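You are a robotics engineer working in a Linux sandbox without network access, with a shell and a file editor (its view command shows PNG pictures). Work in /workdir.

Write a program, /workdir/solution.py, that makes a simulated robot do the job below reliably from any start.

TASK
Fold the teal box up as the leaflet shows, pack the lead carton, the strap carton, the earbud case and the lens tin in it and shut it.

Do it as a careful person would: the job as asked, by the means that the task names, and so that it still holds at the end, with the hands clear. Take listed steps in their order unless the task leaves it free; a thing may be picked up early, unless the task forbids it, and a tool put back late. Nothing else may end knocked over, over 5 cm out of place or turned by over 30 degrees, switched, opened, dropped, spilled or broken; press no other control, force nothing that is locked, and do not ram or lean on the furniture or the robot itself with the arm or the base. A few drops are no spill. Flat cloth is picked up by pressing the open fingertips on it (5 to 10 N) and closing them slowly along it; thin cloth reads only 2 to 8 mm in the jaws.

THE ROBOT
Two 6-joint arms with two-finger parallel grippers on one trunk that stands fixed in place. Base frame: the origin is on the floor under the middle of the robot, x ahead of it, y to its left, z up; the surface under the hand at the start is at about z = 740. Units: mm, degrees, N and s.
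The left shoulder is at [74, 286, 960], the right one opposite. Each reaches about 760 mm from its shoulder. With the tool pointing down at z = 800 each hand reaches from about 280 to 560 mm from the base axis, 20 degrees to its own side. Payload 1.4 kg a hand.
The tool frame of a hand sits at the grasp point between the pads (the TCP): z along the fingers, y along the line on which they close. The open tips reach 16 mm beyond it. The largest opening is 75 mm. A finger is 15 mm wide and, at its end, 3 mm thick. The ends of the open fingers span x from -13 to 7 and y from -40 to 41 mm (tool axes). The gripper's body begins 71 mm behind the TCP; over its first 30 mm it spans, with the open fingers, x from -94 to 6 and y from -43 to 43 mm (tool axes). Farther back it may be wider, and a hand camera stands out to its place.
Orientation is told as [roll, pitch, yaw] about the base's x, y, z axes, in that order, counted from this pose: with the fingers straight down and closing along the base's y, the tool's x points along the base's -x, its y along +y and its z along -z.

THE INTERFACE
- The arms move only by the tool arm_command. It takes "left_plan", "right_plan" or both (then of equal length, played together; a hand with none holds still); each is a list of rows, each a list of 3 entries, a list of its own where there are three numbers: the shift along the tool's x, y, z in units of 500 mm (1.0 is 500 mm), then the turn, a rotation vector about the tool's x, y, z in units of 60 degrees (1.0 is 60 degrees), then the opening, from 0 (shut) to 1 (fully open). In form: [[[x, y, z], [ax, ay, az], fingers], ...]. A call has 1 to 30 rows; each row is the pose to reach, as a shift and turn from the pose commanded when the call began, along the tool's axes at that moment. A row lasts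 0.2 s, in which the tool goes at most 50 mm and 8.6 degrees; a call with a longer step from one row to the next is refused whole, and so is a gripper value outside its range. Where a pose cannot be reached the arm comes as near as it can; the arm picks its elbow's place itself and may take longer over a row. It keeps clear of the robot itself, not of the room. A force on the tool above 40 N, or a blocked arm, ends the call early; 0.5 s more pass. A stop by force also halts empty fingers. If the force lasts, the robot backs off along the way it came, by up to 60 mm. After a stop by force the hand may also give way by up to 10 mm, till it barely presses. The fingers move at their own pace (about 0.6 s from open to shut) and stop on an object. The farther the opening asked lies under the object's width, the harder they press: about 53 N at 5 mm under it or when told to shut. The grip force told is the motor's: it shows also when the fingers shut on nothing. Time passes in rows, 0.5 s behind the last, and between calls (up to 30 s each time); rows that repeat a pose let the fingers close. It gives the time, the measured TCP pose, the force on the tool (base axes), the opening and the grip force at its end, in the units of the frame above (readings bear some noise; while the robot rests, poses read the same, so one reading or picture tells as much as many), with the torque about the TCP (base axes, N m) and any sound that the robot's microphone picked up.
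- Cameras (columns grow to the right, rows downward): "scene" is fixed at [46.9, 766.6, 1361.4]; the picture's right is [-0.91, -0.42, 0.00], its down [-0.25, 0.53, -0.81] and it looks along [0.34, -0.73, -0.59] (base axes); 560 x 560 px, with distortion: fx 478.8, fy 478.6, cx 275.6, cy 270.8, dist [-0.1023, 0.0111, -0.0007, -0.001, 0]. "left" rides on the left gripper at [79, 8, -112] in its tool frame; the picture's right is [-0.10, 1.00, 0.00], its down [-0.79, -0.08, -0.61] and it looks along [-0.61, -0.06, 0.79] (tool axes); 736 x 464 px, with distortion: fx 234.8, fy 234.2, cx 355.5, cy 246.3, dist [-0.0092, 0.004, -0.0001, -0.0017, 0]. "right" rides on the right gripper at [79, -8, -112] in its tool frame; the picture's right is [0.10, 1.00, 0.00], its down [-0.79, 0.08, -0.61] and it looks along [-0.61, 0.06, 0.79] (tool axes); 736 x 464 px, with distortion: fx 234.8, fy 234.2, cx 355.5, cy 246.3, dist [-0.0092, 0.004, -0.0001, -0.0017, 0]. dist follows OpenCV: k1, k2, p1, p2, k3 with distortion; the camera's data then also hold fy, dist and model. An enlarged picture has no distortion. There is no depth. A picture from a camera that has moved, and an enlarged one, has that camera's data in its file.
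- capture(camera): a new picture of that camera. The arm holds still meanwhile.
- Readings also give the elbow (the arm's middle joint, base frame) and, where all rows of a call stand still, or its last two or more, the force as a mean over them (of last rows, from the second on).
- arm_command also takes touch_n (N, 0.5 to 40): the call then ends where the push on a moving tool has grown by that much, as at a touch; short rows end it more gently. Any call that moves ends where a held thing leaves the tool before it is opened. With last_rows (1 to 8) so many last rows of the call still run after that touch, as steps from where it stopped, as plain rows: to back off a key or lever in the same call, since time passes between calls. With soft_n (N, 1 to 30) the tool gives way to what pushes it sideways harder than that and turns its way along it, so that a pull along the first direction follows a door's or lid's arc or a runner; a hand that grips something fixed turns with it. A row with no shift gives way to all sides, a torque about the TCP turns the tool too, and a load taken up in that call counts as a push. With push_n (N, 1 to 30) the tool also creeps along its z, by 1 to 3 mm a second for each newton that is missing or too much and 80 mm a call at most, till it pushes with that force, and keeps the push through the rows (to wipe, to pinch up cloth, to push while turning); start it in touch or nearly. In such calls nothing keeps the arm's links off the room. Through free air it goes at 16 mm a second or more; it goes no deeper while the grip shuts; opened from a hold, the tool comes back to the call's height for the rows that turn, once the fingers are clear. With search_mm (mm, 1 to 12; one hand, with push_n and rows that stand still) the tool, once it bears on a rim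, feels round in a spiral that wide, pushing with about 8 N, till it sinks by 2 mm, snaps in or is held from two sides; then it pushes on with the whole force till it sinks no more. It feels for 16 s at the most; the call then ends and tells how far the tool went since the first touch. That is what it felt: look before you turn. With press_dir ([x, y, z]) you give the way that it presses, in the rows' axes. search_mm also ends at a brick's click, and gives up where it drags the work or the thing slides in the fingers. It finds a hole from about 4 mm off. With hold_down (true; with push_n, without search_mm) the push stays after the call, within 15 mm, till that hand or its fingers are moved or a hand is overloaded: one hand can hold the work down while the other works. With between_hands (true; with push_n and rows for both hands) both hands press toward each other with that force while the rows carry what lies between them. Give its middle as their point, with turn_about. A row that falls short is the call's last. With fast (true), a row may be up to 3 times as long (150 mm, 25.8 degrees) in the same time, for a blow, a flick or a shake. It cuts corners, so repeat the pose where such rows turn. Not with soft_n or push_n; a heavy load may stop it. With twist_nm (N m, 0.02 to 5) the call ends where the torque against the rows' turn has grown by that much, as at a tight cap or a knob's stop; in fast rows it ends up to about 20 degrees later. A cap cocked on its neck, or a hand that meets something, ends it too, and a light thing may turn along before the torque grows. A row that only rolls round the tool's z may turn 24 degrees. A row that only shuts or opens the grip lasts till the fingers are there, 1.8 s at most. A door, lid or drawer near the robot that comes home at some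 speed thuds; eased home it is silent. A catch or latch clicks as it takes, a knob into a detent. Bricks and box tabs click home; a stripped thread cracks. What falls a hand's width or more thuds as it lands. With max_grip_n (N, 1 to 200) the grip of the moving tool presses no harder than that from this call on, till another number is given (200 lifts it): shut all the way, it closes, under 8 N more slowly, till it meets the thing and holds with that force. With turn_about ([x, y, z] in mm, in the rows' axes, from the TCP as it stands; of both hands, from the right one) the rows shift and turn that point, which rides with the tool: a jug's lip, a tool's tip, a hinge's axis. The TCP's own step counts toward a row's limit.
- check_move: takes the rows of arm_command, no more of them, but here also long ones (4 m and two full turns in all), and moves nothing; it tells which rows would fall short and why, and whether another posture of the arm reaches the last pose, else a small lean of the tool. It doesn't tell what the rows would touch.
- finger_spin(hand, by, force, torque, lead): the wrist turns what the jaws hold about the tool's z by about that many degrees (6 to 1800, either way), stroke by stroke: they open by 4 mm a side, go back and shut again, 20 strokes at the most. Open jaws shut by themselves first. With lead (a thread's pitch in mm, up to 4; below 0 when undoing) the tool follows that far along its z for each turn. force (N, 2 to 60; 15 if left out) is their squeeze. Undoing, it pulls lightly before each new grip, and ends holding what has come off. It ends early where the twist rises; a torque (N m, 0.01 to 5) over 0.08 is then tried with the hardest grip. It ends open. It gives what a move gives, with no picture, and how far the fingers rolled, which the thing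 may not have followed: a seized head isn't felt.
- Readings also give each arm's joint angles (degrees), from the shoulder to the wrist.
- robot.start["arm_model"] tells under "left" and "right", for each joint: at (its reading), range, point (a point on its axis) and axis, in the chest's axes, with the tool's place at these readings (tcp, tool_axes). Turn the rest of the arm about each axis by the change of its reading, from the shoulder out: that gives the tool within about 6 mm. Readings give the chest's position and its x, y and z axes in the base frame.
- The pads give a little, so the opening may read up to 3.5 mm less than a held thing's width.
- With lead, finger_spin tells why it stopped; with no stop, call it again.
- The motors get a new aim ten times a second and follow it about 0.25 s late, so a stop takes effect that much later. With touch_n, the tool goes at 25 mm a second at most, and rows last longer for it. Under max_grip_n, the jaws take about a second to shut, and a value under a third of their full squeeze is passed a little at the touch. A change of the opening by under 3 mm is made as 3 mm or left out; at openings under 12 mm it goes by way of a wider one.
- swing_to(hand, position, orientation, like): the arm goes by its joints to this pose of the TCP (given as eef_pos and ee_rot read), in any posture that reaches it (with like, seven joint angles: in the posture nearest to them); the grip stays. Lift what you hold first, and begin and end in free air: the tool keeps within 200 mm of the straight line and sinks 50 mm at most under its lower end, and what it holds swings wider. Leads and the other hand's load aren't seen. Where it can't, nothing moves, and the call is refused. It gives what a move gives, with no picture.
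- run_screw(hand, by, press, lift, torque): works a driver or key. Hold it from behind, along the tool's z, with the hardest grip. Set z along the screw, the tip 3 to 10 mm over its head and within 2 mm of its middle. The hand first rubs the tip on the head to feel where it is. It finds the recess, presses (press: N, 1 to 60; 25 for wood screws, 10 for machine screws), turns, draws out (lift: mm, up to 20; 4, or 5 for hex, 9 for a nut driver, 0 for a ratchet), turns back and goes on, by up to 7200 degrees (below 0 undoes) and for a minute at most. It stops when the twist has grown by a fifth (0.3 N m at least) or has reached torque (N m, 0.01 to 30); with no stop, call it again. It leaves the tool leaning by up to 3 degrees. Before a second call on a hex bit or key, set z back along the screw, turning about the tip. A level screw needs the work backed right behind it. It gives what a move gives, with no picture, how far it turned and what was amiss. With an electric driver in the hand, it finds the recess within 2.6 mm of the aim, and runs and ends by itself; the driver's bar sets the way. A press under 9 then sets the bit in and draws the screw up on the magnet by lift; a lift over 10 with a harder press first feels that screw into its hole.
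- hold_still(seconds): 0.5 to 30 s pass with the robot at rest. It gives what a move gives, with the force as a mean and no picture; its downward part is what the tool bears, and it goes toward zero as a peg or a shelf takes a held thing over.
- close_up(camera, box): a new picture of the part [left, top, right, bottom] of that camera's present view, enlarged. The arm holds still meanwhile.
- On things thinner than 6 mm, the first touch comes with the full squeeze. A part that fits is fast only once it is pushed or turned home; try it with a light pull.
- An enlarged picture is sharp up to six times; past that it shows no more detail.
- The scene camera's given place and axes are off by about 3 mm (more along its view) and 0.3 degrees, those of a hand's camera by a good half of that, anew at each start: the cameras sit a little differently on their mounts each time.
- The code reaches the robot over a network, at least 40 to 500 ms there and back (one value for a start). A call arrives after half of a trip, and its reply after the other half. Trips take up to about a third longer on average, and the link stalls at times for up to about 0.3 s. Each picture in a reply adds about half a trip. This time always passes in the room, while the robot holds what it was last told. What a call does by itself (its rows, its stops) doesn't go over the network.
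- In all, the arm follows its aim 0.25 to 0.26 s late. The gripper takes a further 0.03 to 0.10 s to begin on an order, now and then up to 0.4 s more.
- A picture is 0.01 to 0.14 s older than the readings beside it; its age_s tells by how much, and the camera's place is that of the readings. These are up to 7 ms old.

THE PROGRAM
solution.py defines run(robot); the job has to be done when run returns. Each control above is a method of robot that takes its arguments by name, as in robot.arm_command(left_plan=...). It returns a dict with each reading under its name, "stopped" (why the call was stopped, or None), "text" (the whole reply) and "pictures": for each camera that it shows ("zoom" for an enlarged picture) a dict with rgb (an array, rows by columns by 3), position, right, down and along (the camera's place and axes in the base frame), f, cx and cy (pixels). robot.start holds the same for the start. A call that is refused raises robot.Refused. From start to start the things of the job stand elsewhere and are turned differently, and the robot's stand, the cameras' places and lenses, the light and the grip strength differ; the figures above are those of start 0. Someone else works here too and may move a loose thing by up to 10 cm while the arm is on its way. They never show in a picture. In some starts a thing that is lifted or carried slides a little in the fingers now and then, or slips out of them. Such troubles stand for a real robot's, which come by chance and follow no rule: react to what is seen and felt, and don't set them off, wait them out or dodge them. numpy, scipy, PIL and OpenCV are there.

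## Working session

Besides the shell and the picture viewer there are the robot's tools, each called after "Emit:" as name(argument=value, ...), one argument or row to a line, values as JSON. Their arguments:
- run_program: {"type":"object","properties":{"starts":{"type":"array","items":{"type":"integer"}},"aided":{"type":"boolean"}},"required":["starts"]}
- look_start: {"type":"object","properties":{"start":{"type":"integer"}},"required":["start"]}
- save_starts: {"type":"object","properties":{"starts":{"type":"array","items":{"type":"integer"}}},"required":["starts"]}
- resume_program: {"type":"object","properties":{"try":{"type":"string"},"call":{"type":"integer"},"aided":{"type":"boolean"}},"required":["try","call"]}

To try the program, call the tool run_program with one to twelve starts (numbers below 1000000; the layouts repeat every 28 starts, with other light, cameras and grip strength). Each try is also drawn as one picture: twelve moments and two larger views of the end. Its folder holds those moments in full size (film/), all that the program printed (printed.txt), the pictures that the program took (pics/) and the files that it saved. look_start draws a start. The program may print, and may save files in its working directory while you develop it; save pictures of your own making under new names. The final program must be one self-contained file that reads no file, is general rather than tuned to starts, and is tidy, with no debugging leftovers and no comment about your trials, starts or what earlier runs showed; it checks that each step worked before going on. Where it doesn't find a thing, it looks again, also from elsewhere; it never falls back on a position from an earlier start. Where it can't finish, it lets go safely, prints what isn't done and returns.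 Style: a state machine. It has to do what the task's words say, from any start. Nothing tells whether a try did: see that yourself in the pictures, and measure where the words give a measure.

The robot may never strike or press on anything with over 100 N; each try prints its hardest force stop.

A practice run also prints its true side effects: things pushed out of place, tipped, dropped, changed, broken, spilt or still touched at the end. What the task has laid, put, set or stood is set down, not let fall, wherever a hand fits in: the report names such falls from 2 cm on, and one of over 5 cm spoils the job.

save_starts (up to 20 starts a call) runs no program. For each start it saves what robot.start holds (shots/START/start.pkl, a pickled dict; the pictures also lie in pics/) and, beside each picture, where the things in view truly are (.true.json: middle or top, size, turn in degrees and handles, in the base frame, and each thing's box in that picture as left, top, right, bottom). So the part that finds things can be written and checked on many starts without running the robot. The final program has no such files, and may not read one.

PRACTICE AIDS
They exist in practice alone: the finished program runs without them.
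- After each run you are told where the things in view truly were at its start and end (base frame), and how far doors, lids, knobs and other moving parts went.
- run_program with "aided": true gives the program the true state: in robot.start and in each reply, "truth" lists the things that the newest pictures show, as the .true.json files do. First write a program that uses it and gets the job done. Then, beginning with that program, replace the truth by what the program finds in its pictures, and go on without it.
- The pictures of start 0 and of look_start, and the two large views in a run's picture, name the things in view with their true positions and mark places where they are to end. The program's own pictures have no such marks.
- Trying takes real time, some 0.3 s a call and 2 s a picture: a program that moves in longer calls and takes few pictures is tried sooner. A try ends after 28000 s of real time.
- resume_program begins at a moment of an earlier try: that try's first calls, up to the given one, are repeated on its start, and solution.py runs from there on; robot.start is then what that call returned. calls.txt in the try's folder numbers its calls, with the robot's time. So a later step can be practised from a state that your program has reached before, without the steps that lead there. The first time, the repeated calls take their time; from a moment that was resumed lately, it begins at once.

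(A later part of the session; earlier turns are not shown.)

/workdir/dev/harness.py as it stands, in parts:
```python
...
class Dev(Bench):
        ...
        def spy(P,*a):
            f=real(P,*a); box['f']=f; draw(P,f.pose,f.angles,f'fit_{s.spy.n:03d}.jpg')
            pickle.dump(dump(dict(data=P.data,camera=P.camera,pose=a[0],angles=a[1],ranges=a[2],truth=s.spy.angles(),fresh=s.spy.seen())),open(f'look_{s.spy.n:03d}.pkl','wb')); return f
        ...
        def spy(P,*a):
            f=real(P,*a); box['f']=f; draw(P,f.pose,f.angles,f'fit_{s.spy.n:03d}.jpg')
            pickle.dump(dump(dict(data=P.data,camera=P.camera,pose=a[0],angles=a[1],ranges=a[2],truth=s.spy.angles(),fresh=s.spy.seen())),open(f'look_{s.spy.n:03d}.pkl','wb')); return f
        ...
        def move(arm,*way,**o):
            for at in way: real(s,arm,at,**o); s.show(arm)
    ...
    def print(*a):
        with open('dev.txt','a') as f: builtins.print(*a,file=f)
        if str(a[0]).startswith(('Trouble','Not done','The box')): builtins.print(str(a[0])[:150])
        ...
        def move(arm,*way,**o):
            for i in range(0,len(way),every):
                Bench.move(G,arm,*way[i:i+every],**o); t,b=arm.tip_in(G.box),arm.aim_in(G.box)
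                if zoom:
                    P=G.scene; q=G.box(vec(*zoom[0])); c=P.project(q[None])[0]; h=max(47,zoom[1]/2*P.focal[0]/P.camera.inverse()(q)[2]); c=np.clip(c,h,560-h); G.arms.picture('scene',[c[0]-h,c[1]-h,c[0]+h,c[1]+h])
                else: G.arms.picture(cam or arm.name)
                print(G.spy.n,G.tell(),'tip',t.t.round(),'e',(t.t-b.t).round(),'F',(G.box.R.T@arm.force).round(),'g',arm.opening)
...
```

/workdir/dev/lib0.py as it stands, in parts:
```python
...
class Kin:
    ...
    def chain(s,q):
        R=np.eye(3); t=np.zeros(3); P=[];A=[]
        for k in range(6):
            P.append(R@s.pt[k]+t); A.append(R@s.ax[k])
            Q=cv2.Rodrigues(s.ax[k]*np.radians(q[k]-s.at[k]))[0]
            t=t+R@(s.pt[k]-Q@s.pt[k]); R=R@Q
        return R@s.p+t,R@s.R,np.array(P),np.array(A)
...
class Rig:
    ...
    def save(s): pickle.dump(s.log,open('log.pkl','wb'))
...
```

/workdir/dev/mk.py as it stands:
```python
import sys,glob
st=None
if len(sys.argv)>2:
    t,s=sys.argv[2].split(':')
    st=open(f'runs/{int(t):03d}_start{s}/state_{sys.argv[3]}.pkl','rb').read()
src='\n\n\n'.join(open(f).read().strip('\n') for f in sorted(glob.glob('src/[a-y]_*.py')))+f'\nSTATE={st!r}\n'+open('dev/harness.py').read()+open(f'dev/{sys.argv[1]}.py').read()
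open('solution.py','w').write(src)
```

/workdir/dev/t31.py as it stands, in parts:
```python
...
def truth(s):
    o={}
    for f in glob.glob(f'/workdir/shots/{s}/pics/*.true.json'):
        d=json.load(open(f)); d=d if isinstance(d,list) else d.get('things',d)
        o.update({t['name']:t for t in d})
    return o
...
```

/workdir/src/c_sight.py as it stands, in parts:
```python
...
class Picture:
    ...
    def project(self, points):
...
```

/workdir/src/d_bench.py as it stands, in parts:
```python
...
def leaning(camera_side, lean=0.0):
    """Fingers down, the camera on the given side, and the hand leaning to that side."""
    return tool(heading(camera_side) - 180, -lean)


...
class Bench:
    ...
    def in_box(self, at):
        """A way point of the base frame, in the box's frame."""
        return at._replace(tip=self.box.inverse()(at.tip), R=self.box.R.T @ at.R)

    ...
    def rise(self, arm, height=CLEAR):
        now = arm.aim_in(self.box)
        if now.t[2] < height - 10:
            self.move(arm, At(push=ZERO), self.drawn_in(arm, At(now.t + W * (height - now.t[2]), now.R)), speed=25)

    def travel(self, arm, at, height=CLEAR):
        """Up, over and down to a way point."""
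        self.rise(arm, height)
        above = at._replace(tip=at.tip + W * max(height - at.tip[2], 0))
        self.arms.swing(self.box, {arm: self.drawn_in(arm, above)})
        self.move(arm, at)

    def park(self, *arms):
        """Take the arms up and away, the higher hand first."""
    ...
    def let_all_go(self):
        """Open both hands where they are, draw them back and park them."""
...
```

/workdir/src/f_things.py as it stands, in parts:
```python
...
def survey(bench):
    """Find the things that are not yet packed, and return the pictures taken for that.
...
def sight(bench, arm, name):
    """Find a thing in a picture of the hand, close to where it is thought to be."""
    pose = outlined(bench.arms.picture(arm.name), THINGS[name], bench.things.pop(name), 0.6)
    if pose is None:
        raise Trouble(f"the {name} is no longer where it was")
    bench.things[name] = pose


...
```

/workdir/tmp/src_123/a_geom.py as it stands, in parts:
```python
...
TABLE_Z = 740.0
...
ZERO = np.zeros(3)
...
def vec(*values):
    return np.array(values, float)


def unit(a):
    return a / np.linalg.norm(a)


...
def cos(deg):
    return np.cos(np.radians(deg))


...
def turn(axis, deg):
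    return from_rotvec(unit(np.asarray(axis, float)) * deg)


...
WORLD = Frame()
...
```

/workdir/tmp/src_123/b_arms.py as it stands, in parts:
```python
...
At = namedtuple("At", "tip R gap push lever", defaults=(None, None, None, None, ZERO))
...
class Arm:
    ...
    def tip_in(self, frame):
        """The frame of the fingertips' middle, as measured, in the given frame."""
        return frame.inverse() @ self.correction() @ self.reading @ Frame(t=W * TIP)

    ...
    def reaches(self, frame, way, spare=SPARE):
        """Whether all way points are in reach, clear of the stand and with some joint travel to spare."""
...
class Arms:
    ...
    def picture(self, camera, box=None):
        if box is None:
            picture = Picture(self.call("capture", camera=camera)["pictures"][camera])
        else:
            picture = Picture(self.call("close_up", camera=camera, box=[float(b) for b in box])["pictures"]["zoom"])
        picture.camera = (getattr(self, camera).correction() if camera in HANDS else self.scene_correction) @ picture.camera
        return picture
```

```bash
cd /workdir && cat src/f_things.py
```

```text
# ------------------------------------------------------------------ packing

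TABLE = Frame.on_table(500, -140, 0)      # the part of the table that the right hand works on
TABLE_REACH = (340, 380)
PLACES = {"lead carton": (42, -26), "strap carton": (-42, -29), "earbud case": (-42, 28), "lens tin": (42, 33)}
BITE = 3.0                                # height of the fingertips over a thing's foot
ELBOW_ROOM = 22.0                         # kept free between the box and a thing
SURE = 0.84                               # likeness from which a thing counts as found
ASIDE_LEANS = (10, 0, 20, 28, -10, -20)
RAKES = [(slope, 0, 20.0) for slope in (70, 60, 52)] + [(slope, -90, 0.0) for slope in (29, 25, 21)]   # slope, roll, opening
VIEWPOINTS = ((360, -260, 0), (380, -260, 15), (440, -80, 15), (330, -420, 15), (350, -120, 0))   # x, y, lean


def recognise(seen, doubtful=()):
    """The best of the sightings for each thing; a poor likeness will do for the doubtful tints."""
    found = {}
    for sighting in sorted(seen, key=lambda sighting: -sighting.likeness):
        if (sighting.likeness > (0.35 if THINGS[sighting.name].tint in doubtful else 0.75) and sighting.name not in found
                and all(apart(sighting.pose, other.pose)[0] > 25 for other in found.values())):
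            found[sighting.name] = sighting
    note("seen", *[f"{name[:4]} {own.likeness:.2f}" for name, own in found.items()])
    return found


def survey(bench):
    """Find the things that are not yet packed, and return the pictures taken for that.

    Things that lie close together or half hidden are known by their outlines, where they were last seen.
    The right hand's camera looks for those that are not sure, and for those at which the hand has just missed.
    """
    loose, floor = [name for name in THINGS if name not in bench.packed], bench.box(card_outlines(bench.angles)[0])

    def seen_in(picture):
        seen = [sighting for name in loose for sighting in sightings(picture, name, TABLE, TABLE_REACH)]
        for name in set(loose) & set(bench.things):
            pose = outlined(picture, THINGS[name], bench.things[name], 0.85)
            seen.append(Sighting(name, pose, SURE) if pose else Sighting(name, bench.things[name], 0.8))
        return [sighting for sighting in seen if not (bench.packed and depth_in(floor, sighting.pose.t) > 0)]

    pictures = [bench.overview(TABLE.t, (260, 280, 60))]
    seen = [sighting._replace(likeness=min(sighting.likeness, 0.82)) if bench.misses[sighting.name] % 2 else sighting
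            for sighting in seen_in(pictures[0])]
    for place in VIEWPOINTS:
        if sum(sighting.likeness >= SURE for sighting in recognise(seen).values()) == len(loose):
            break
        pictures.append(bench.view_from(bench.right, *place))
        seen += seen_in(pictures[-1])
    bench.things = {name: sighting.pose for name, sighting in recognise(seen).items()}
    bench.park(bench.right)
    return pictures


def sight(bench, arm, name):
    """Find a thing in a picture of the hand, close to where it is thought to be."""
    pose = outlined(bench.arms.picture(arm.name), THINGS[name], bench.things.pop(name), 0.6)
    if pose is None:
        raise Trouble(f"the {name} is no longer where it was")
    bench.things[name] = pose


def astride(pose, bearing, lean, height, gap=None):
    """The way point for the fingers on both sides of a thing; the bearing tells the camera's side."""
    return At(pose(W * (height + 6 * sin(abs(lean)))), leaning(turn(W, pose.yaw + bearing) @ U, lean), gap)


def grips_for(bench, arm, name, leans):
    """The bearings and leans with which the hand reaches a thing, the best first."""
    pose = bench.things[name]
    bearings = np.arange(0, 360, 30 if THINGS[name].round else 180)
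    others = [other(THINGS[key].outline) for key, other in bench.things.items() if key != name]

    def room(bearing):
        tips = pose(np.outer((-38, 38), turn(W, bearing) @ V))
        return min([-depth_in(outline, tip) for outline in others for tip in tips] + [14])

    grips = sorted(product(bearings, leans), key=lambda grip: (-room(grip[0]), leans.index(grip[1])))
    return [(bearing, lean) for bearing, lean in grips
            if arm.reaches(WORLD, [astride(pose, bearing, lean, height) for height in (BITE, 60)])]


def pick_up(bench, arm, name, bearing, lean):
    thing = THINGS[name]
    gap = min(OPEN, thing.width + 22)
    bench.misses[name] += 1
    bench.travel(arm, bench.in_box(astride(bench.things[name], bearing, lean, 70, OPEN)))
    sight(bench, arm, name)
    bench.arms.move(WORLD, {arm: [astride(bench.things[name], bearing, lean, 40, OPEN)]})
    bench.arms.settle(arm)
    sight(bench, arm, name)
    pose = bench.things[name]
    bench.arms.move(WORLD, {arm: [astride(pose, bearing, lean, height, gap) for height in (36, 30, BITE)]}, speed=8)
    if arm.tip_in(pose).t[2] - arm.aim_in(pose).t[2] > 8:
        raise Trouble(f"a finger has come down on something beside the {name}")
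    bench.arms.settle(arm)
    bench.arms.move(WORLD, {arm: [At(gap=0.0)] * 6}, max_grip_n=30)
    note("picked", arm.opening, arm.squeeze)
    if abs(arm.opening + 1 - thing.width) > 4:
        raise Trouble(f"the {name} is not properly in the hand")
    bench.misses[name] = 0
    bench.arms.move(WORLD, {arm: [astride(pose, bearing, lean, 35)]}, speed=10)


def set_down(bench, arm, name, pose, bearing, lean):
    """Lower the held thing to a pose, given in the box's frame, and let it go."""
    bench.move(arm, astride(pose, bearing, lean, max(bench.tip(arm)[2] - 8, 28)), astride(pose, bearing, lean, 28), speed=10)
    bench.arms.settle(arm)
    bench.move(arm, astride(pose, bearing, lean, BITE), speed=6)
    bench.move(arm, *[At(gap=THINGS[name].width + 9.0)] * 3, max_grip_n=200)
    bench.move(arm, astride(pose, bearing, lean, 70), speed=12)
    bench.things[name] = bench.box @ pose


def work_area(bench):
    """Points around all of the table that the box still needs."""
    now = card_outlines(bench.angles)
    flat = turning(bench) + [stance(bench, name) for name in BLANK_STANCES if not bench.back_set]
    return np.concatenate([bench.box(np.concatenate(now))] + [pose(BLANK) for pose in flat]
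                          + [stance(bench, name)(now[0]) for name in STANCES if name not in BLANK_STANCES])


def clearance(area, name, pose):
    return -max(depth_in(area, point) for point in pose(THINGS[name].outline[::2]))


def free_table(bench, pictures, name):
    """A map of the table with a cell for each millimetre: 1 where nothing lies but the named thing."""
    shift, eye = vec(*TABLE_REACH, 0) - TABLE.t, pictures[0].camera.t
    wood = [picture.from_above(TABLE, TABLE_REACH)(picture.tints()["wood"]) for picture in pictures]
    free = cv2.morphologyEx(np.uint8(np.any(wood, 0)), cv2.MORPH_CLOSE, np.ones((4, 4)))
    free[:, :max(int(bench.edge - 15 + shift[0]), 0)] = 0
    for key, pose in bench.things.items():
        top = pose(THINGS[key].outline * 1.3 + W * THINGS[key].height)
        behind = top + (top - eye) * THINGS[key].height / (eye - top)[:, 2:]
        free[filled(free.shape, hull_of(np.r_[top, behind] + shift))] = 1
    for key, pose in bench.things.items():
        if key != name:
            free[filled(free.shape, hull_of(pose(THINGS[key].outline * 1.1) + shift))] = 0
    return free


def read_map(table, points):
    cells = (np.asarray(points) - TABLE.t)[..., :2] + TABLE_REACH
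    return Picture.sample(table, cells)


def free_spots(bench, pictures, name):
    """Places for a thing that are out of the box's way: first those with room to spare, and of these the nearest."""
    thing, area, table = THINGS[name], work_area(bench), free_table(bench, pictures, name)
    spots = sorted((vec(x, y, TABLE_Z) for x in range(260, 620, 8) for y in range(-150, -500, -8)),
                   key=lambda spot: spot[0] + abs(spot[1] + 235))
    for spare in (12, 4):
        free = cv2.erode(table, np.ones((thing.width + 32 + spare, thing.length + spare)))
        for spot, is_free in zip(spots, read_map(free, spots)):
            if is_free and clearance(area, name, Frame(t=spot)) > ELBOW_ROOM + spare:
                yield spot


def put_aside(bench, pictures, name):
    """Bring a thing to a place where it is out of the way and easy to take; the hand looks for one if need be."""
    arm = bench.right
    grips = grips_for(bench, arm, name, ASIDE_LEANS)
    if not grips:
        return rake(bench, pictures, name)
    for last_resort in (False, True):
        for spot in free_spots(bench, pictures + [bench.view_from(arm, *VIEWPOINTS[0])] if last_resort else pictures, name):
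            for bearing, lean in grips[:8]:
                pose, leans = Frame(turn(W, 180 - bearing), spot), (lean, max(lean, 14) if last_resort else 14)
                if arm.reaches(WORLD, [astride(pose, bearing, own, height) for own in leans for height in (BITE, 70)]):
                    pick_up(bench, arm, name, bearing, lean)
                    bench.arms.move(WORLD, {arm: [astride(pose, bearing, lean, 38)]}, speed=25)
                    return set_down(bench, arm, name, bench.box.inverse() @ pose, bearing, lean)
    raise Trouble(f"there is no room for the {name}")


def rake(bench, pictures, name):
    """Draw a thing towards the arm over free table, with the fingertips on its top."""
    arm, start, height = bench.right, bench.things[name].t, THINGS[name].height
    shoulder = arm.chain.points[0] * (1, 1, 0) + W * TABLE_Z
    outward = unit(start - shoulder)
    room = cv2.distanceTransform(free_table(bench, pictures, name), cv2.DIST_L2, 3)
    needed = min(read_map(room, [start])[0] - 3, 44)

    def merit(pull):
        radius, end_room = np.linalg.norm(start + pull - shoulder), read_map(room, [start + pull])[0]
        return -max(radius, 450) + 3 * min(end_room, 60) - 0.1 * np.linalg.norm(pull)

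    pulls = [turn(W, bearing) @ outward * length for bearing in range(70, 291, 10) for length in range(30, 300, 15)]
    pull = max((pull for pull in pulls if read_map(room, start + np.outer(np.linspace(0, 1, 30), pull)).min() > needed),
               key=merit, default=None)
    if pull is None or merit(pull) < merit(ZERO) + 20:
        others = {apart(pose, Frame(t=start - outward * 60))[0]: key for key, pose in bench.things.items() if key != name}
        if not others or not grips_for(bench, arm, others[min(others)], ASIDE_LEANS):
            raise Trouble(f"the {name} cannot be drawn into reach")
        return put_aside(bench, pictures, others[min(others)])

    def way(option):
        short, (slope, roll, gap) = option
        R = leaning(-outward, 0) @ turn(V, slope - 90) @ turn(W, roll)
        top = bench.things[name].t - outward * short + W * (height + (2 if roll else 6 * cos(slope)))
        return [At(top - outward * 50 + W * 60, R, gap), At(top - outward * 15 + W * 25, R), At(top + W * 12, R), At(top, R),
                At(top + pull * (0.4 if roll else 1), R)]

    option = bench.choose(arm, lambda option: list(map(bench.in_box, way(option))), product((0, 8, 14), RAKES))
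    note("rake", name, option[0], option[1], pull)
    bench.travel(arm, bench.in_box(way(option)[0]))
    sight(bench, arm, name)
    bench.arms.move(WORLD, {arm: way(option)[1:2]})
    sight(bench, arm, name)
    *_, over, on, end = way(option)
    bench.arms.move(WORLD, {arm: [over, on, At(push=-W * 6), end, At(push=ZERO)]}, speed=8)
    bench.rise(arm, 80)


def clear_way(bench):
    """Take the things off the part of the table that the box needs."""
    for _ in range(20):
        pictures, area = survey(bench), work_area(bench)
        in_the_way = [name for name, pose in bench.things.items() if clearance(area, name, pose) < ELBOW_ROOM]
        if not in_the_way:
            return
        shoulder = bench.right.chain.points[0]
        put_aside(bench, pictures, min(in_the_way, key=lambda name: np.linalg.norm(bench.things[name].t - shoulder)))
    raise Trouble("the things do not get out of the box's way")


def place_for(name, bearing):
    return Frame(turn(W, heading(NEAR) - bearing), (*PLACES[name], CARD))


def take_stock(bench):
    """See which things lie in the box, with the right hand's camera."""
    arm = bench.right
    bench.travel(arm, bench.drawn_in(arm, At(vec(0, 0, 100), leaning(NEAR, 5), OPEN)), 100)
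    bench.look(arm)
    floor = bench.box @ Frame(t=W * CARD)
    picture = bench.arms.picture(arm.name)
    found = recognise([sighting for name in THINGS for sighting in sightings(picture, name, floor, (125, 110))], ("yellow", "pink"))
    bench.packed = {name for name, own in found.items() if (np.abs(floor.inverse()(own.pose.t)) < (85, 65, 1)).all()}


def pack_one(bench):
    """Put the next thing in the box, or else where that can be done from; one that keeps failing has to wait."""
    arm, pictures = bench.right, survey(bench)
    if not bench.things:
        raise Trouble("nowhere to be seen: " + ", ".join(name for name in THINGS if name not in bench.packed))
    name = min((name for name in THINGS if name in bench.things), key=lambda name: bench.turns[name] // 3)
    bench.turns[name] += 1
    for bearing, lean in grips_for(bench, arm, name, (8, 14, 20, 0)):
        place = place_for(name, bearing)
        if arm.reaches(bench.box, [astride(place, bearing, lean, height) for height in (BITE, 80)]):
            pick_up(bench, arm, name, bearing, lean)
            bench.travel(arm, astride(place, bearing, lean, 74), 74)
            bench.look(arm)
            set_down(bench, arm, name, place, bearing, lean)
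            return take_stock(bench)
    put_aside(bench, pictures, name)


def pack(bench):
    stand_tray(bench)
    take_stock(bench)
    for _ in range(24):
        if len(bench.packed) == len(THINGS):
            return
        pack_one(bench)
    raise Trouble("not all things are in the box")
```

```bash
cd /workdir && cat > dev/e63.py <<'EOF'
def run(robot):
    G=Dev(robot); arm=G.right; name='strap carton'; height=17
    def where():
        G.arms.picture('scene'); return vec(*G.spy.truth[name]['centre'])
    for k,(short,slope,push,gap,back) in enumerate(((0,41,6,20,0),(0,37,6,20,0),(0,46,6,20,0),(0,41,6,20,0))):
        survey(G); p0=where(); start=G.things[name].t
        shoulder = arm.chain.points[0] * (1, 1, 0) + W * TABLE_Z; outward = unit(start - shoulder)
        R = leaning(-outward, 0) @ turn(V, slope - 90)
        top = start - outward * short + W * (height + 6*cos(slope)); pull=-outward*30
        print('radius',np.linalg.norm(start-shoulder), 'reach', arm.reaches(WORLD,[At(top,R)]))
        try:
            G.travel(arm,G.in_box(At(top - outward * 50 + W * 60, R, gap)))
            G.arms.move(WORLD,{arm:[At(top - outward * 15 + W * 25, R)]}); sight(G,arm,name)
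            top = G.things[name].t - outward * short + W * (height + 6*cos(slope))
            G.arms.move(WORLD,{arm:[At(top + W * 12, R), At(top, R),At(push=-W*push)]},speed=8)
            def zoom():
                P=G.scene; c=P.project(start[None])[0]; G.arms.picture('scene',[c[0]-60,c[1]-60,c[0]+60,c[1]+60])
                print('  ',G.spy.n,(vec(*G.spy.truth[name]['centre'])-p0).round(),'tip-top',(arm.tip_in(WORLD).t-top).round(),'F',arm.force)
            zoom()
            G.arms.move(WORLD,{arm:[At(top+pull,R)]},speed=8); zoom()
            G.arms.move(WORLD,{arm:[At(push=ZERO)]},speed=8)
            G.rise(arm,80); G.park(arm)
        except Trouble as t: print(t); G.let_all_go()
        print(k,(short,slope,push,gap),(where()-p0).round())
EOF
python3 dev/mk.py e63 127:100 111
```

```text
(no output)
```

Emit:
resume_program(
  try="127_start100",
  call=111,
  aided=true,
)

```text
start 100: the program ran to its end; ended at 382 s after 50 calls; force stops 0; side effects: none; picture: runs/129_start100/film.png
truly, at the start (base frame, mm): teal box middle [389.0, 210.0, 742.0], turned 11.0 degrees; lead carton middle [424.0, -203.0, 750.0], turned 160.0 degrees; teal box inside top [389.0, 212.0, 743.0], turned 11.0 degrees; strap carton middle [587.0, 56.0, 748.0], turned -97.0 degrees; earbud case middle [383.0, -83.0, 750.0], turned 99.0 degrees; lens tin middle [317.0, -201.0, 749.0], turned -45.0 degrees; teal box left side middle [268.0, 186.0, 742.0], turned to -0.0 degrees (shut 90.0, open 0.0); teal box back wall middle [369.0, 311.0, 742.0], turned to -0.1 degrees (shut 90.0, open 0.0); teal box left back ear middle [248.0, 286.0, 742.0], turned to -0.0 degrees (shut 90.0, open 0.0); teal box front wall middle [409.0, 109.0, 742.0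], turned to 0.0 degrees (shut 90.0, open 0.0); teal box left front ear middle [289.0, 85.0, 742.0], turned to -0.0 degrees (shut 90.0, open 0.0); teal box wall top middle [415.0, 79.0, 742.0], turned to -0.0 degrees (shut 90.0, open 0.0); teal box right side middle [510.0, 234.0, 742.0], turned to -0.0 degrees (shut 90.0, open 0.0); teal box inner wall middle [421.0, 50.0, 742.0], turned to 0.0 degrees (shut 90.0, open 0.0); yellow lead middle [387.0, -435.0, 742.0]; teal box lid middle [349.0, 407.0, 741.0], turned to 0.1 degrees (shut 90.0, open 0.0)
truly, at the end (base frame, mm): teal box middle [389.0, 210.0, 742.0], turned 11.0 degrees; lead carton middle [295.0, -314.0, 750.0], turned -179.0 degrees; teal box inside top [389.0, 212.0, 743.0], turned 11.0 degrees; strap carton middle [629.0, 114.0, 748.0], turned -101.0 degrees; earbud case middle [349.0, -243.0, 750.0], turned -1.0 degrees; lens tin middle [287.0, -244.0, 749.0], turned 45.0 degrees
truly, parts that move: teal box left side turns from 90 (shut) to 0 (open) degrees: -0 at the start, -0 to -0 on the way, -0 at the end; teal box back wall turns from 90 (shut) to 0 (open) degrees: -0.1 at the start, -0.1 to -0.1 on the way, -0.1 at the end; teal box left back ear turns from 90 (shut) to 0 (open) degrees: -0 at the start, -0 to -0 on the way, -0 at the end; teal box front wall turns from 90 (shut) to 0 (open) degrees: 0 at the start, 0 to 0 on the way, 0 at the end; teal box left front ear turns from 90 (shut) to 0 (open) degrees: -0 at the start, -0 to -0 on the way, -0 at the end; teal box wall top turns from 90 (shut) to 0 (open) degrees: -0 at the start, -0 to -0 on the way, -0 at the end; teal box right side turns from 90 (shut) to 0 (open) degrees: -0 at the start, -0 to -0 on the way, -0 at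 the end; teal box inner wall turns from 90 (shut) to 0 (open) degrees: 0 at the start, 0 to 0 on the way, 0 at the end
     sight 51.2 55.0 31.5 -24.5 -3.5
     sight 87.9 99.9 -2.0 0.2 26.0
     sight 99.7 100.0 0.0 2.2 -0.5
     sight 91.5 100.0 -2.5 1.8 7.0
     seen earb 0.99 stra 0.97 lead 0.96 lens 0.96
     seen earb 0.99 stra 0.97 lead 0.96 lens 0.96
radius 722.029817076969 reach False
the right hand cannot reach [624. 107. 798.]
0 (0, 41, 6, 20) [0. 0. 0.]
     sight 98.5 100.0 -0.2 1.0 0.0
     sight 88.1 99.9 -2.0 0.5 13.5
     sight 99.8 100.0 -1.0 1.2 2.0
     sight 91.1 100.0 1.0 1.5 -3.5
     seen earb 0.99 lead 0.97 stra 0.97 lens 0.96
     seen earb 0.99 lead 0.97 stra 0.97 lens 0.96
radius 722.001118569038 reach False
     sight 50.7 0.0 25.2 6.0 -15.5
the strap carton is no longer where it was
1 (0, 37, 6, 20) [0. 0. 0.]
     sight 91.7 100.0 2.2 1.8 -1.5
     sight 87.3 100.0 -1.0 2.0 12.0
     sight 99.8 100.0 0.2 2.2 -0.5
     seen earb 0.99 stra 0.97 lens 0.96 lead 0.95
     seen earb 0.99 stra 0.97 lens 0.96 lead 0.95
radius 722.0458391298224 reach False
the right hand cannot reach [614.  99. 807.]
2 (0, 46, 6, 20) [0. 0. 0.]
     sight 98.2 100.0 -0.2 1.2 0.0
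     sight 88.2 100.0 -2.0 -0.2 20.5
     sight 99.8 100.0 -1.0 1.2 2.0
     sight 91.7 100.0 -2.5 1.5 7.5
     seen earb 0.99 lead 0.97 stra 0.97 lens 0.96
     seen earb 0.99 lead 0.97 stra 0.97 lens 0.96
radius 721.9696427375557 reach False
the right hand cannot reach [624. 107. 798.]
3 (0, 41, 6, 20) [0. 0. 0.]
```

```bash
cd /workdir && grep -n -E "rake|picked|state|STATE|^ *[0-9]+ " runs/127_start100/dev.txt | head -60; ls runs/127_start100 | head -30; cat dev/mk.py
```

```text
12:     picked 44.4 26.1
16:     picked 44.8 31.0
20:     picked 37.4 26.3
22:     rake strap carton 0 [ 29. -90.   0.] [-132.8 -181.6    0. ]
30:     rake strap carton 0 [ 25. -90.   0.] [-160.2 -235.7    0. ]
34:     rake strap carton 0 [ 29. -90.   0.] [-160.6 -235.5    0. ]
38:     rake strap carton 0 [ 29. -90.   0.] [-161.  -235.2    0. ]
42:     rake strap carton 0 [ 29. -90.   0.] [-161.5 -234.8    0. ]
46:     rake strap carton 0 [ 29. -90.   0.] [-153.2 -222.3    0. ]
50:     rake strap carton 0 [ 29. -90.   0.] [-162.2 -234.3    0. ]
54:     rake strap carton 0 [ 29. -90.   0.] [-119.6 -258.7    0. ]
58:     rake strap carton 0 [ 29. -90.   0.] [-120.5 -258.3    0. ]
62:     rake strap carton 0 [ 29. -90.   0.] [-121.5 -257.8    0. ]
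66:     rake strap carton 0 [ 29. -90.   0.] [-115.5 -244.1    0. ]
70:     rake strap carton 0 [ 29. -90.   0.] [-109.5 -230.3    0. ]
74:     rake strap carton 0 [ 29. -90.   0.] [-110.7 -229.7    0. ]
78:     rake strap carton 0 [ 29. -90.   0.] [-104.8 -215.9    0. ]
82:     rake strap carton 0 [ 29. -90.   0.] [-105.5 -215.6    0. ]
86:     rake strap carton 0 [ 29. -90.   0.] [ -99.6 -201.8    0. ]
90:     rake strap carton 0 [52.  0. 20.] [-100.2 -201.5    0. ]
96:     picked 34.6 30.2
calls.txt
dev.txt
film
film.png
fit_004.jpg
fit_030.jpg
fit_032.jpg
fit_034.jpg
fit_107.jpg
fit_110.jpg
fit_303.jpg
fit_311.jpg
fit_314.jpg
fit_322.jpg
fit_326.jpg
fit_340.jpg
fit_344.jpg
fit_357.jpg
fit_361.jpg
fit_364.jpg
fit_369.jpg
fit_380.jpg
fit_384.jpg
fit_398.jpg
fit_402.jpg
fit_413.jpg
fit_417.jpg
fit_420.jpg
fit_426.jpg
fit_437.jpg
import sys,glob
st=None
if len(sys.argv)>2:
    t,s=sys.argv[2].split(':')
    st=open(f'runs/{int(t):03d}_start{s}/state_{sys.argv[3]}.pkl','rb').read()
src='\n\n\n'.join(open(f).read().strip('\n') for f in sorted(glob.glob('src/[a-y]_*.py')))+f'\nSTATE={st!r}\n'+open('dev/harness.py').read()+open(f'dev/{sys.argv[1]}.py').read()
open('solution.py','w').write(src)
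```

```bash
cd /workdir && ls runs/127_start100 | grep state | tr '\n' ' '; sed -n 100,260p runs/127_start100/calls.txt | cut -c1-90 | awk 'NR%1==0' | head -170 | grep -n -E "close_up|capture" | head -70; sed -n 18,60p runs/127_start100/dev.txt
```

```text
state_0.pkl state_111.pkl state_34.pkl state_365.pkl state_421.pkl state_467.pkl state_497.pkl state_550.pkl 7:106 239.7 s capture
8:107 240.4 s close_up
11:110 259.9 s capture
13:112 278.3 s close_up
16:115 288.4 s capture
18:117 290.6 s capture
24:123 308.6 s close_up
28:127 320.6 s capture
30:129 322.8 s capture
35:134 339.6 s close_up
39:138 351.0 s capture
41:140 353.1 s capture
46:145 369.6 s close_up
50:149 380.7 s capture
52:151 383.1 s capture
57:156 399.8 s close_up
61:160 411.6 s capture
63:162 413.9 s capture
68:167 429.9 s close_up
72:171 441.2 s capture
74:173 443.6 s capture
79:178 459.8 s close_up
83:182 471.3 s capture
85:184 473.4 s capture
90:189 489.6 s close_up
93:192 499.7 s capture
95:194 502.1 s capture
100:199 518.3 s close_up
103:202 529.1 s capture
105:204 531.3 s capture
110:209 547.7 s close_up
113:212 558.5 s capture
115:214 560.8 s capture
120:219 576.8 s close_up
123:222 587.0 s capture
125:224 589.2 s capture
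130:229 605.2 s close_up
133:232 615.2 s capture
135:234 617.5 s capture
140:239 633.9 s close_up
143:242 644.0 s capture
145:244 646.3 s capture
150:249 662.4 s close_up
153:252 673.0 s capture
155:254 675.3 s capture
160:259 691.4 s close_up
     sight 98.3 100.0 2.5 0.0 4.0
     sight 97.9 100.0 -0.2 0.0 -1.0
     picked 37.4 26.3
     seen earb 0.99 lead 0.97 lead 0.97 stra 0.96 stra 0.96 lens 0.96 lens 0.79 earb 0.74 earb 0.66
     rake strap carton 0 [ 29. -90.   0.] [-132.8 -181.6    0. ]
     sight 99.8 100.0 0.2 -6.5 -4.0
     sight 38.3 31.7 -5.5 -20.5 -11.0
Trouble in 'fold the near side wall': the strap carton is no longer where it was.
[107] S 1.00 [403 216] 12 err [4. 3.] 1 LS=2 LFE=-0 LBE=0 | off 
[110] V 366 1.00 LS=-2/-0 LFE=3/-0 LBE=-1/-0 | off 
== fold the near side wall [111] t=278
     seen earb 0.99 stra 0.97 stra 0.97 lead 0.97 lead 0.97 lens 0.96 lens 0.78 earb 0.74 earb 0.65
     rake strap carton 0 [ 25. -90.   0.] [-160.2 -235.7    0. ]
     sight 96.0 100.0 4.5 -8.2 -2.0
     sight 98.5 99.8 -0.8 0.8 0.0
     seen earb 0.99 stra 0.98 stra 0.98 lead 0.96 lead 0.96 lens 0.96 lens 0.79 earb 0.74 earb 0.68
     rake strap carton 0 [ 29. -90.   0.] [-160.6 -235.5    0. ]
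     sight 95.9 100.0 4.2 -8.0 1.0
     sight 100.0 99.9 0.0 0.0 0.0
     seen earb 0.99 stra 0.97 stra 0.97 lens 0.96 lead 0.96 lead 0.96 lens 0.79 earb 0.74 earb 0.67
     rake strap carton 0 [ 29. -90.   0.] [-161.  -235.2    0. ]
     sight 95.7 99.9 3.0 -7.8 -3.5
     sight 100.0 99.5 2.0 0.5 0.0
     seen earb 0.99 stra 0.97 stra 0.97 lead 0.96 lead 0.96 lens 0.96 lens 0.78 earb 0.74 earb 0.68
     rake strap carton 0 [ 29. -90.   0.] [-161.5 -234.8    0. ]
     sight 98.1 100.0 3.8 -7.8 0.0
     sight 100.0 100.0 1.0 2.0 0.0
     seen earb 0.99 stra 0.96 stra 0.96 lead 0.96 lead 0.96 lens 0.96 lens 0.78 earb 0.75 earb 0.68
     rake strap carton 0 [ 29. -90.   0.] [-153.2 -222.3    0. ]
     sight 99.1 99.9 2.8 -7.5 0.5
     sight 100.0 99.3 0.0 1.0 0.0
     seen earb 0.99 lead 0.98 lead 0.98 stra 0.96 stra 0.96 lens 0.96 lens 0.78 earb 0.74 earb 0.67
     rake strap carton 0 [ 29. -90.   0.] [-162.2 -234.3    0. ]
     sight 99.6 100.0 3.0 -8.2 -1.5
     sight 100.0 100.0 0.0 2.0 0.0
     seen earb 0.99 lead 0.97 lead 0.97 stra 0.97 stra 0.97 lens 0.96 lens 0.79 earb 0.74 earb 0.67
     rake strap carton 0 [ 29. -90.   0.] [-119.6 -258.7    0. ]
     sight 99.6 100.0 3.2 -7.2 -1.5
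     sight 100.0 100.0 0.5 1.0 0.0
     seen earb 0.99 stra 0.97 stra 0.97 lead 0.96 lead 0.96 lens 0.96 lens 0.79 earb 0.74 earb 0.65
     rake strap carton 0 [ 29. -90.   0.] [-120.5 -258.3    0. ]
     sight 99.2 100.0 3.0 -7.5 -0.5
     sight 100.0 100.0 0.0 1.0 0.0
```

```bash
cd /workdir && sed -i 's/for k,(short,slope,push,gap,back) in enumerate(.*/for k,(short,slope,push,gap,back) in enumerate(((0,37,6,20,0),(0,41,6,20,0),(0,46,6,20,0),(0,41,6,20,0))):/' dev/e63.py && python3 dev/mk.py e63 127:100 111 && sed -n 176,190p runs/127_start100/calls.txt | cut -c1-100
```

```text
176 452.9 s arm_command
177 459.4 s arm_command
178 459.8 s close_up
179 468.1 s arm_command
180 469.4 s arm_command
181 470.9 s arm_command
182 471.3 s capture
183 473.1 s arm_command
184 473.4 s capture
185 479.5 s arm_command
186 481.2 s arm_command
187 482.7 s arm_command
188 489.2 s arm_command
189 489.6 s close_up
190 497.8 s arm_command
```

Emit:
resume_program(
  try="127_start100",
  call=177,
  aided=true,
)

```text
start 100: the program ran to its end; ended at 582 s after 60 calls; force stops 0; side effects: none; picture: runs/130_start100/film.png
truly, at the start (base frame, mm): teal box middle [389.0, 210.0, 742.0], turned 11.0 degrees; lead carton middle [424.0, -203.0, 750.0], turned 160.0 degrees; teal box inside top [389.0, 212.0, 743.0], turned 11.0 degrees; strap carton middle [587.0, 56.0, 748.0], turned -97.0 degrees; earbud case middle [383.0, -83.0, 750.0], turned 99.0 degrees; lens tin middle [317.0, -201.0, 749.0], turned -45.0 degrees; teal box left side middle [268.0, 186.0, 742.0], turned to -0.0 degrees (shut 90.0, open 0.0); teal box back wall middle [369.0, 311.0, 742.0], turned to -0.1 degrees (shut 90.0, open 0.0); teal box left back ear middle [248.0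, 286.0, 742.0], turned to -0.0 degrees (shut 90.0, open 0.0); teal box front wall middle [409.0, 109.0, 742.0], turned to 0.0 degrees (shut 90.0, open 0.0); teal box left front ear middle [289.0, 85.0, 742.0], turned to -0.0 degrees (shut 90.0, open 0.0); teal box wall top middle [415.0, 79.0, 742.0], turned to -0.0 degrees (shut 90.0, open 0.0); teal box right side middle [510.0, 234.0, 742.0], turned to -0.0 degrees (shut 90.0, open 0.0); teal box inner wall middle [421.0, 50.0, 742.0], turned to 0.0 degrees (shut 90.0, open 0.0); yellow lead middle [387.0, -435.0, 742.0]; teal box lid middle [349.0, 407.0, 741.0], turned to 0.1 degrees (shut 90.0, open 0.0)
truly, at the end (base frame, mm): teal box middle [389.0, 210.0, 742.0], turned 11.0 degrees; lead carton middle [295.0, -314.0, 750.0], turned -179.0 degrees; teal box inside top [389.0, 212.0, 743.0], turned 11.0 degrees; strap carton middle [598.0, 83.0, 748.0], turned -101.0 degrees; earbud case middle [349.0, -243.0, 750.0], turned -1.0 degrees; lens tin middle [287.0, -244.0, 749.0], turned 45.0 degrees
truly, parts that move: teal box left side turns from 90 (shut) to 0 (open) degrees: -0 at the start, -0 to -0 on the way, -0 at the end; teal box back wall turns from 90 (shut) to 0 (open) degrees: -0.1 at the start, -0.1 to -0.1 on the way, -0.1 at the end; teal box left back ear turns from 90 (shut) to 0 (open) degrees: -0 at the start, -0 to -0 on the way, -0 at the end; teal box front wall turns from 90 (shut) to 0 (open) degrees: 0 at the start, 0 to 0 on the way, 0 at the end; teal box left front ear turns from 90 (shut) to 0 (open) degrees: -0 at the start, -0 to -0 on the way, -0 at the end; teal box wall top turns from 90 (shut) to 0 (open) degrees: -0 at the start, -0 to -0 on the way, -0 at the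 end; teal box right side turns from 90 (shut) to 0 (open) degrees: -0 at the start, -0 to -0 on the way, -0 at the end; teal box inner wall turns from 90 (shut) to 0 (open) degrees: 0 at the start, 0 to 0 on the way, 0 at the end
     sight 87.6 100.0 -2.0 0.2 26.0
     sight 91.4 100.0 1.2 1.5 -1.5
     sight 99.8 100.0 0.2 2.0 -0.5
     sight 98.1 100.0 27.2 0.5 -2.0
     seen earb 0.99 stra 0.96 lead 0.96 lens 0.95
     seen earb 0.99 stra 0.96 lead 0.96 lens 0.95
radius 678.6384618111085 reach True
     sight 87.4 92.0 3.0 -5.5 -0.5
   120 [0. 0. 0.] tip-top [-0.  1.  1.] F [-5.  -2.1  7.3]
   122 [0. 0. 0.] tip-top [-23. -16.   1.] F [3.6 1.8 4.9]
0 (0, 37, 6, 20) [0. 0. 0.]
     sight 88.8 100.0 -1.8 1.0 14.5
     sight 91.8 100.0 -2.2 1.8 7.0
     sight 99.7 100.0 -0.5 1.0 1.0
     sight 98.2 100.0 -3.2 6.2 1.5
     seen earb 0.99 stra 0.97 lens 0.96 lead 0.96
     seen earb 0.99 stra 0.97 lens 0.96 lead 0.96
radius 678.2684166288574 reach False
     sight 95.6 98.7 4.2 -6.5 -1.0
   135 [0. 0. 0.] tip-top [-0.  0.  1.] F [-3.6 -3.2  6.7]
   137 [0. 0. 0.] tip-top [-22. -16.   1.] F [4.  1.6 4.1]
1 (0, 41, 6, 20) [0. 0. 0.]
     sight 88.1 99.9 -2.0 0.0 15.0
     sight 91.8 100.0 -2.5 2.0 7.0
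     sight 99.7 100.0 -0.5 1.0 2.0
     sight 98.2 100.0 -3.8 7.2 1.5
     seen earb 0.99 lead 0.97 stra 0.97 lens 0.96
     seen earb 0.99 lead 0.97 stra 0.97 lens 0.96
radius 678.6795237665522 reach False
     sight 99.1 100.0 3.0 -6.5 -1.0
the right hand cannot reach [617.  91. 776.]
2 (0, 46, 6, 20) [0. 0. 0.]
     sight 89.5 99.8 -2.0 1.0 30.0
     sight 91.4 100.0 2.0 1.8 -3.0
     sight 99.7 100.0 0.2 1.8 -1.5
     sight 98.2 100.0 -3.0 7.2 1.5
     seen earb 0.99 lead 0.97 stra 0.97 lens 0.95
     seen earb 0.99 lead 0.97 stra 0.97 lens 0.95
radius 678.3219753497794 reach False
     sight 97.6 99.8 3.8 -6.5 0.5
a move ended early: stopped in row 8 (right hand): the arm was blocked (hand on something outside); the commanded pose is now the measured one
3 (0, 41, 6, 20) [0. 0. 0.]
```

```bash
cd /workdir && ls runs/130_start100/pics | tail -30 | tr '\n' ' '; python3 - <<'EOF'
from PIL import Image
import glob
fs=[f for f in sorted(glob.glob('/workdir/runs/130_start100/pics/*.png')) if any(k in f for k in ('120_','122_','135_','137_'))]
print(fs)
EOF
```

```text
235_scene.json 235_scene.png 236_zoom.json 236_zoom.png 237_scene.json 237_scene.png 241_right.json 241_right.png 243_zoom.json 243_zoom.png 245_zoom.json 245_zoom.png 250_scene.json 250_scene.png 251_zoom.json 251_zoom.png 252_scene.json 252_scene.png 256_right.json 256_right.png 264_scene.json 264_scene.png 265_zoom.json 265_zoom.png 266_scene.json 266_scene.png 270_right.json 270_right.png 280_scene.json 280_scene.png []
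```

```bash
cd /workdir && python3 - <<'EOF'
from PIL import Image
ims=[Image.open(f'/workdir/runs/130_start100/pics/{n}.png').convert('RGB').resize((520,520)) for n in ('243_zoom','245_zoom')]
o=Image.new('RGB',(1040,520))
for i,im in enumerate(ims): o.paste(im,(520*i,0))
o.save('/workdir/tmp/a.png')
EOF
```

```text
(no output)
```

View /workdir/tmp/a.png

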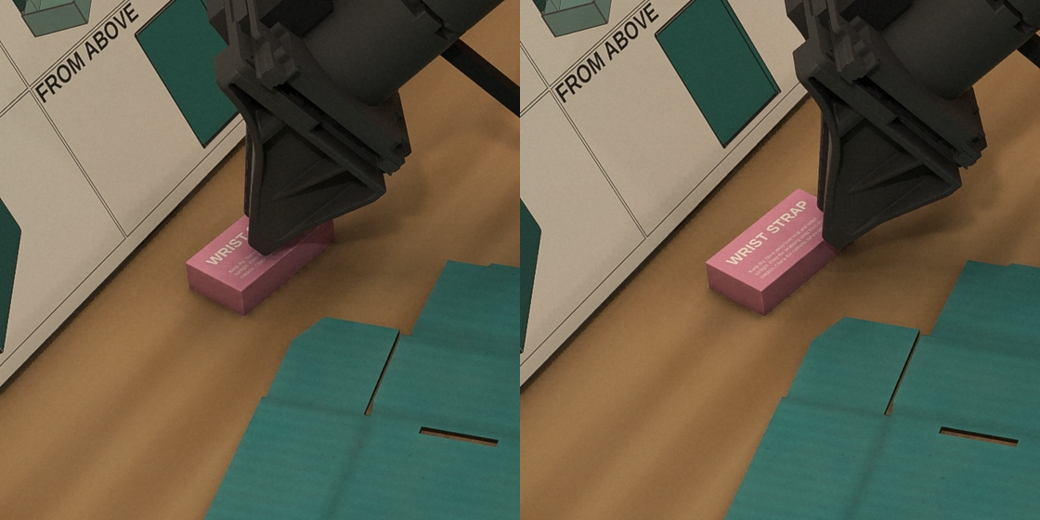

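```bash
cd /workdir && python3 dev/build.py && wc solution.py && cp solution.py tmp/final_131.py && rm -rf tmp/src_131 && cp -r src tmp/src_131 && grep -n -i -E "truth|open\(|pickle|note\(" solution.py | head
```

```text
undefined set()
2288 lines; longest 132 ; over 130: 1
  2288  13629 110496 solution.py
```

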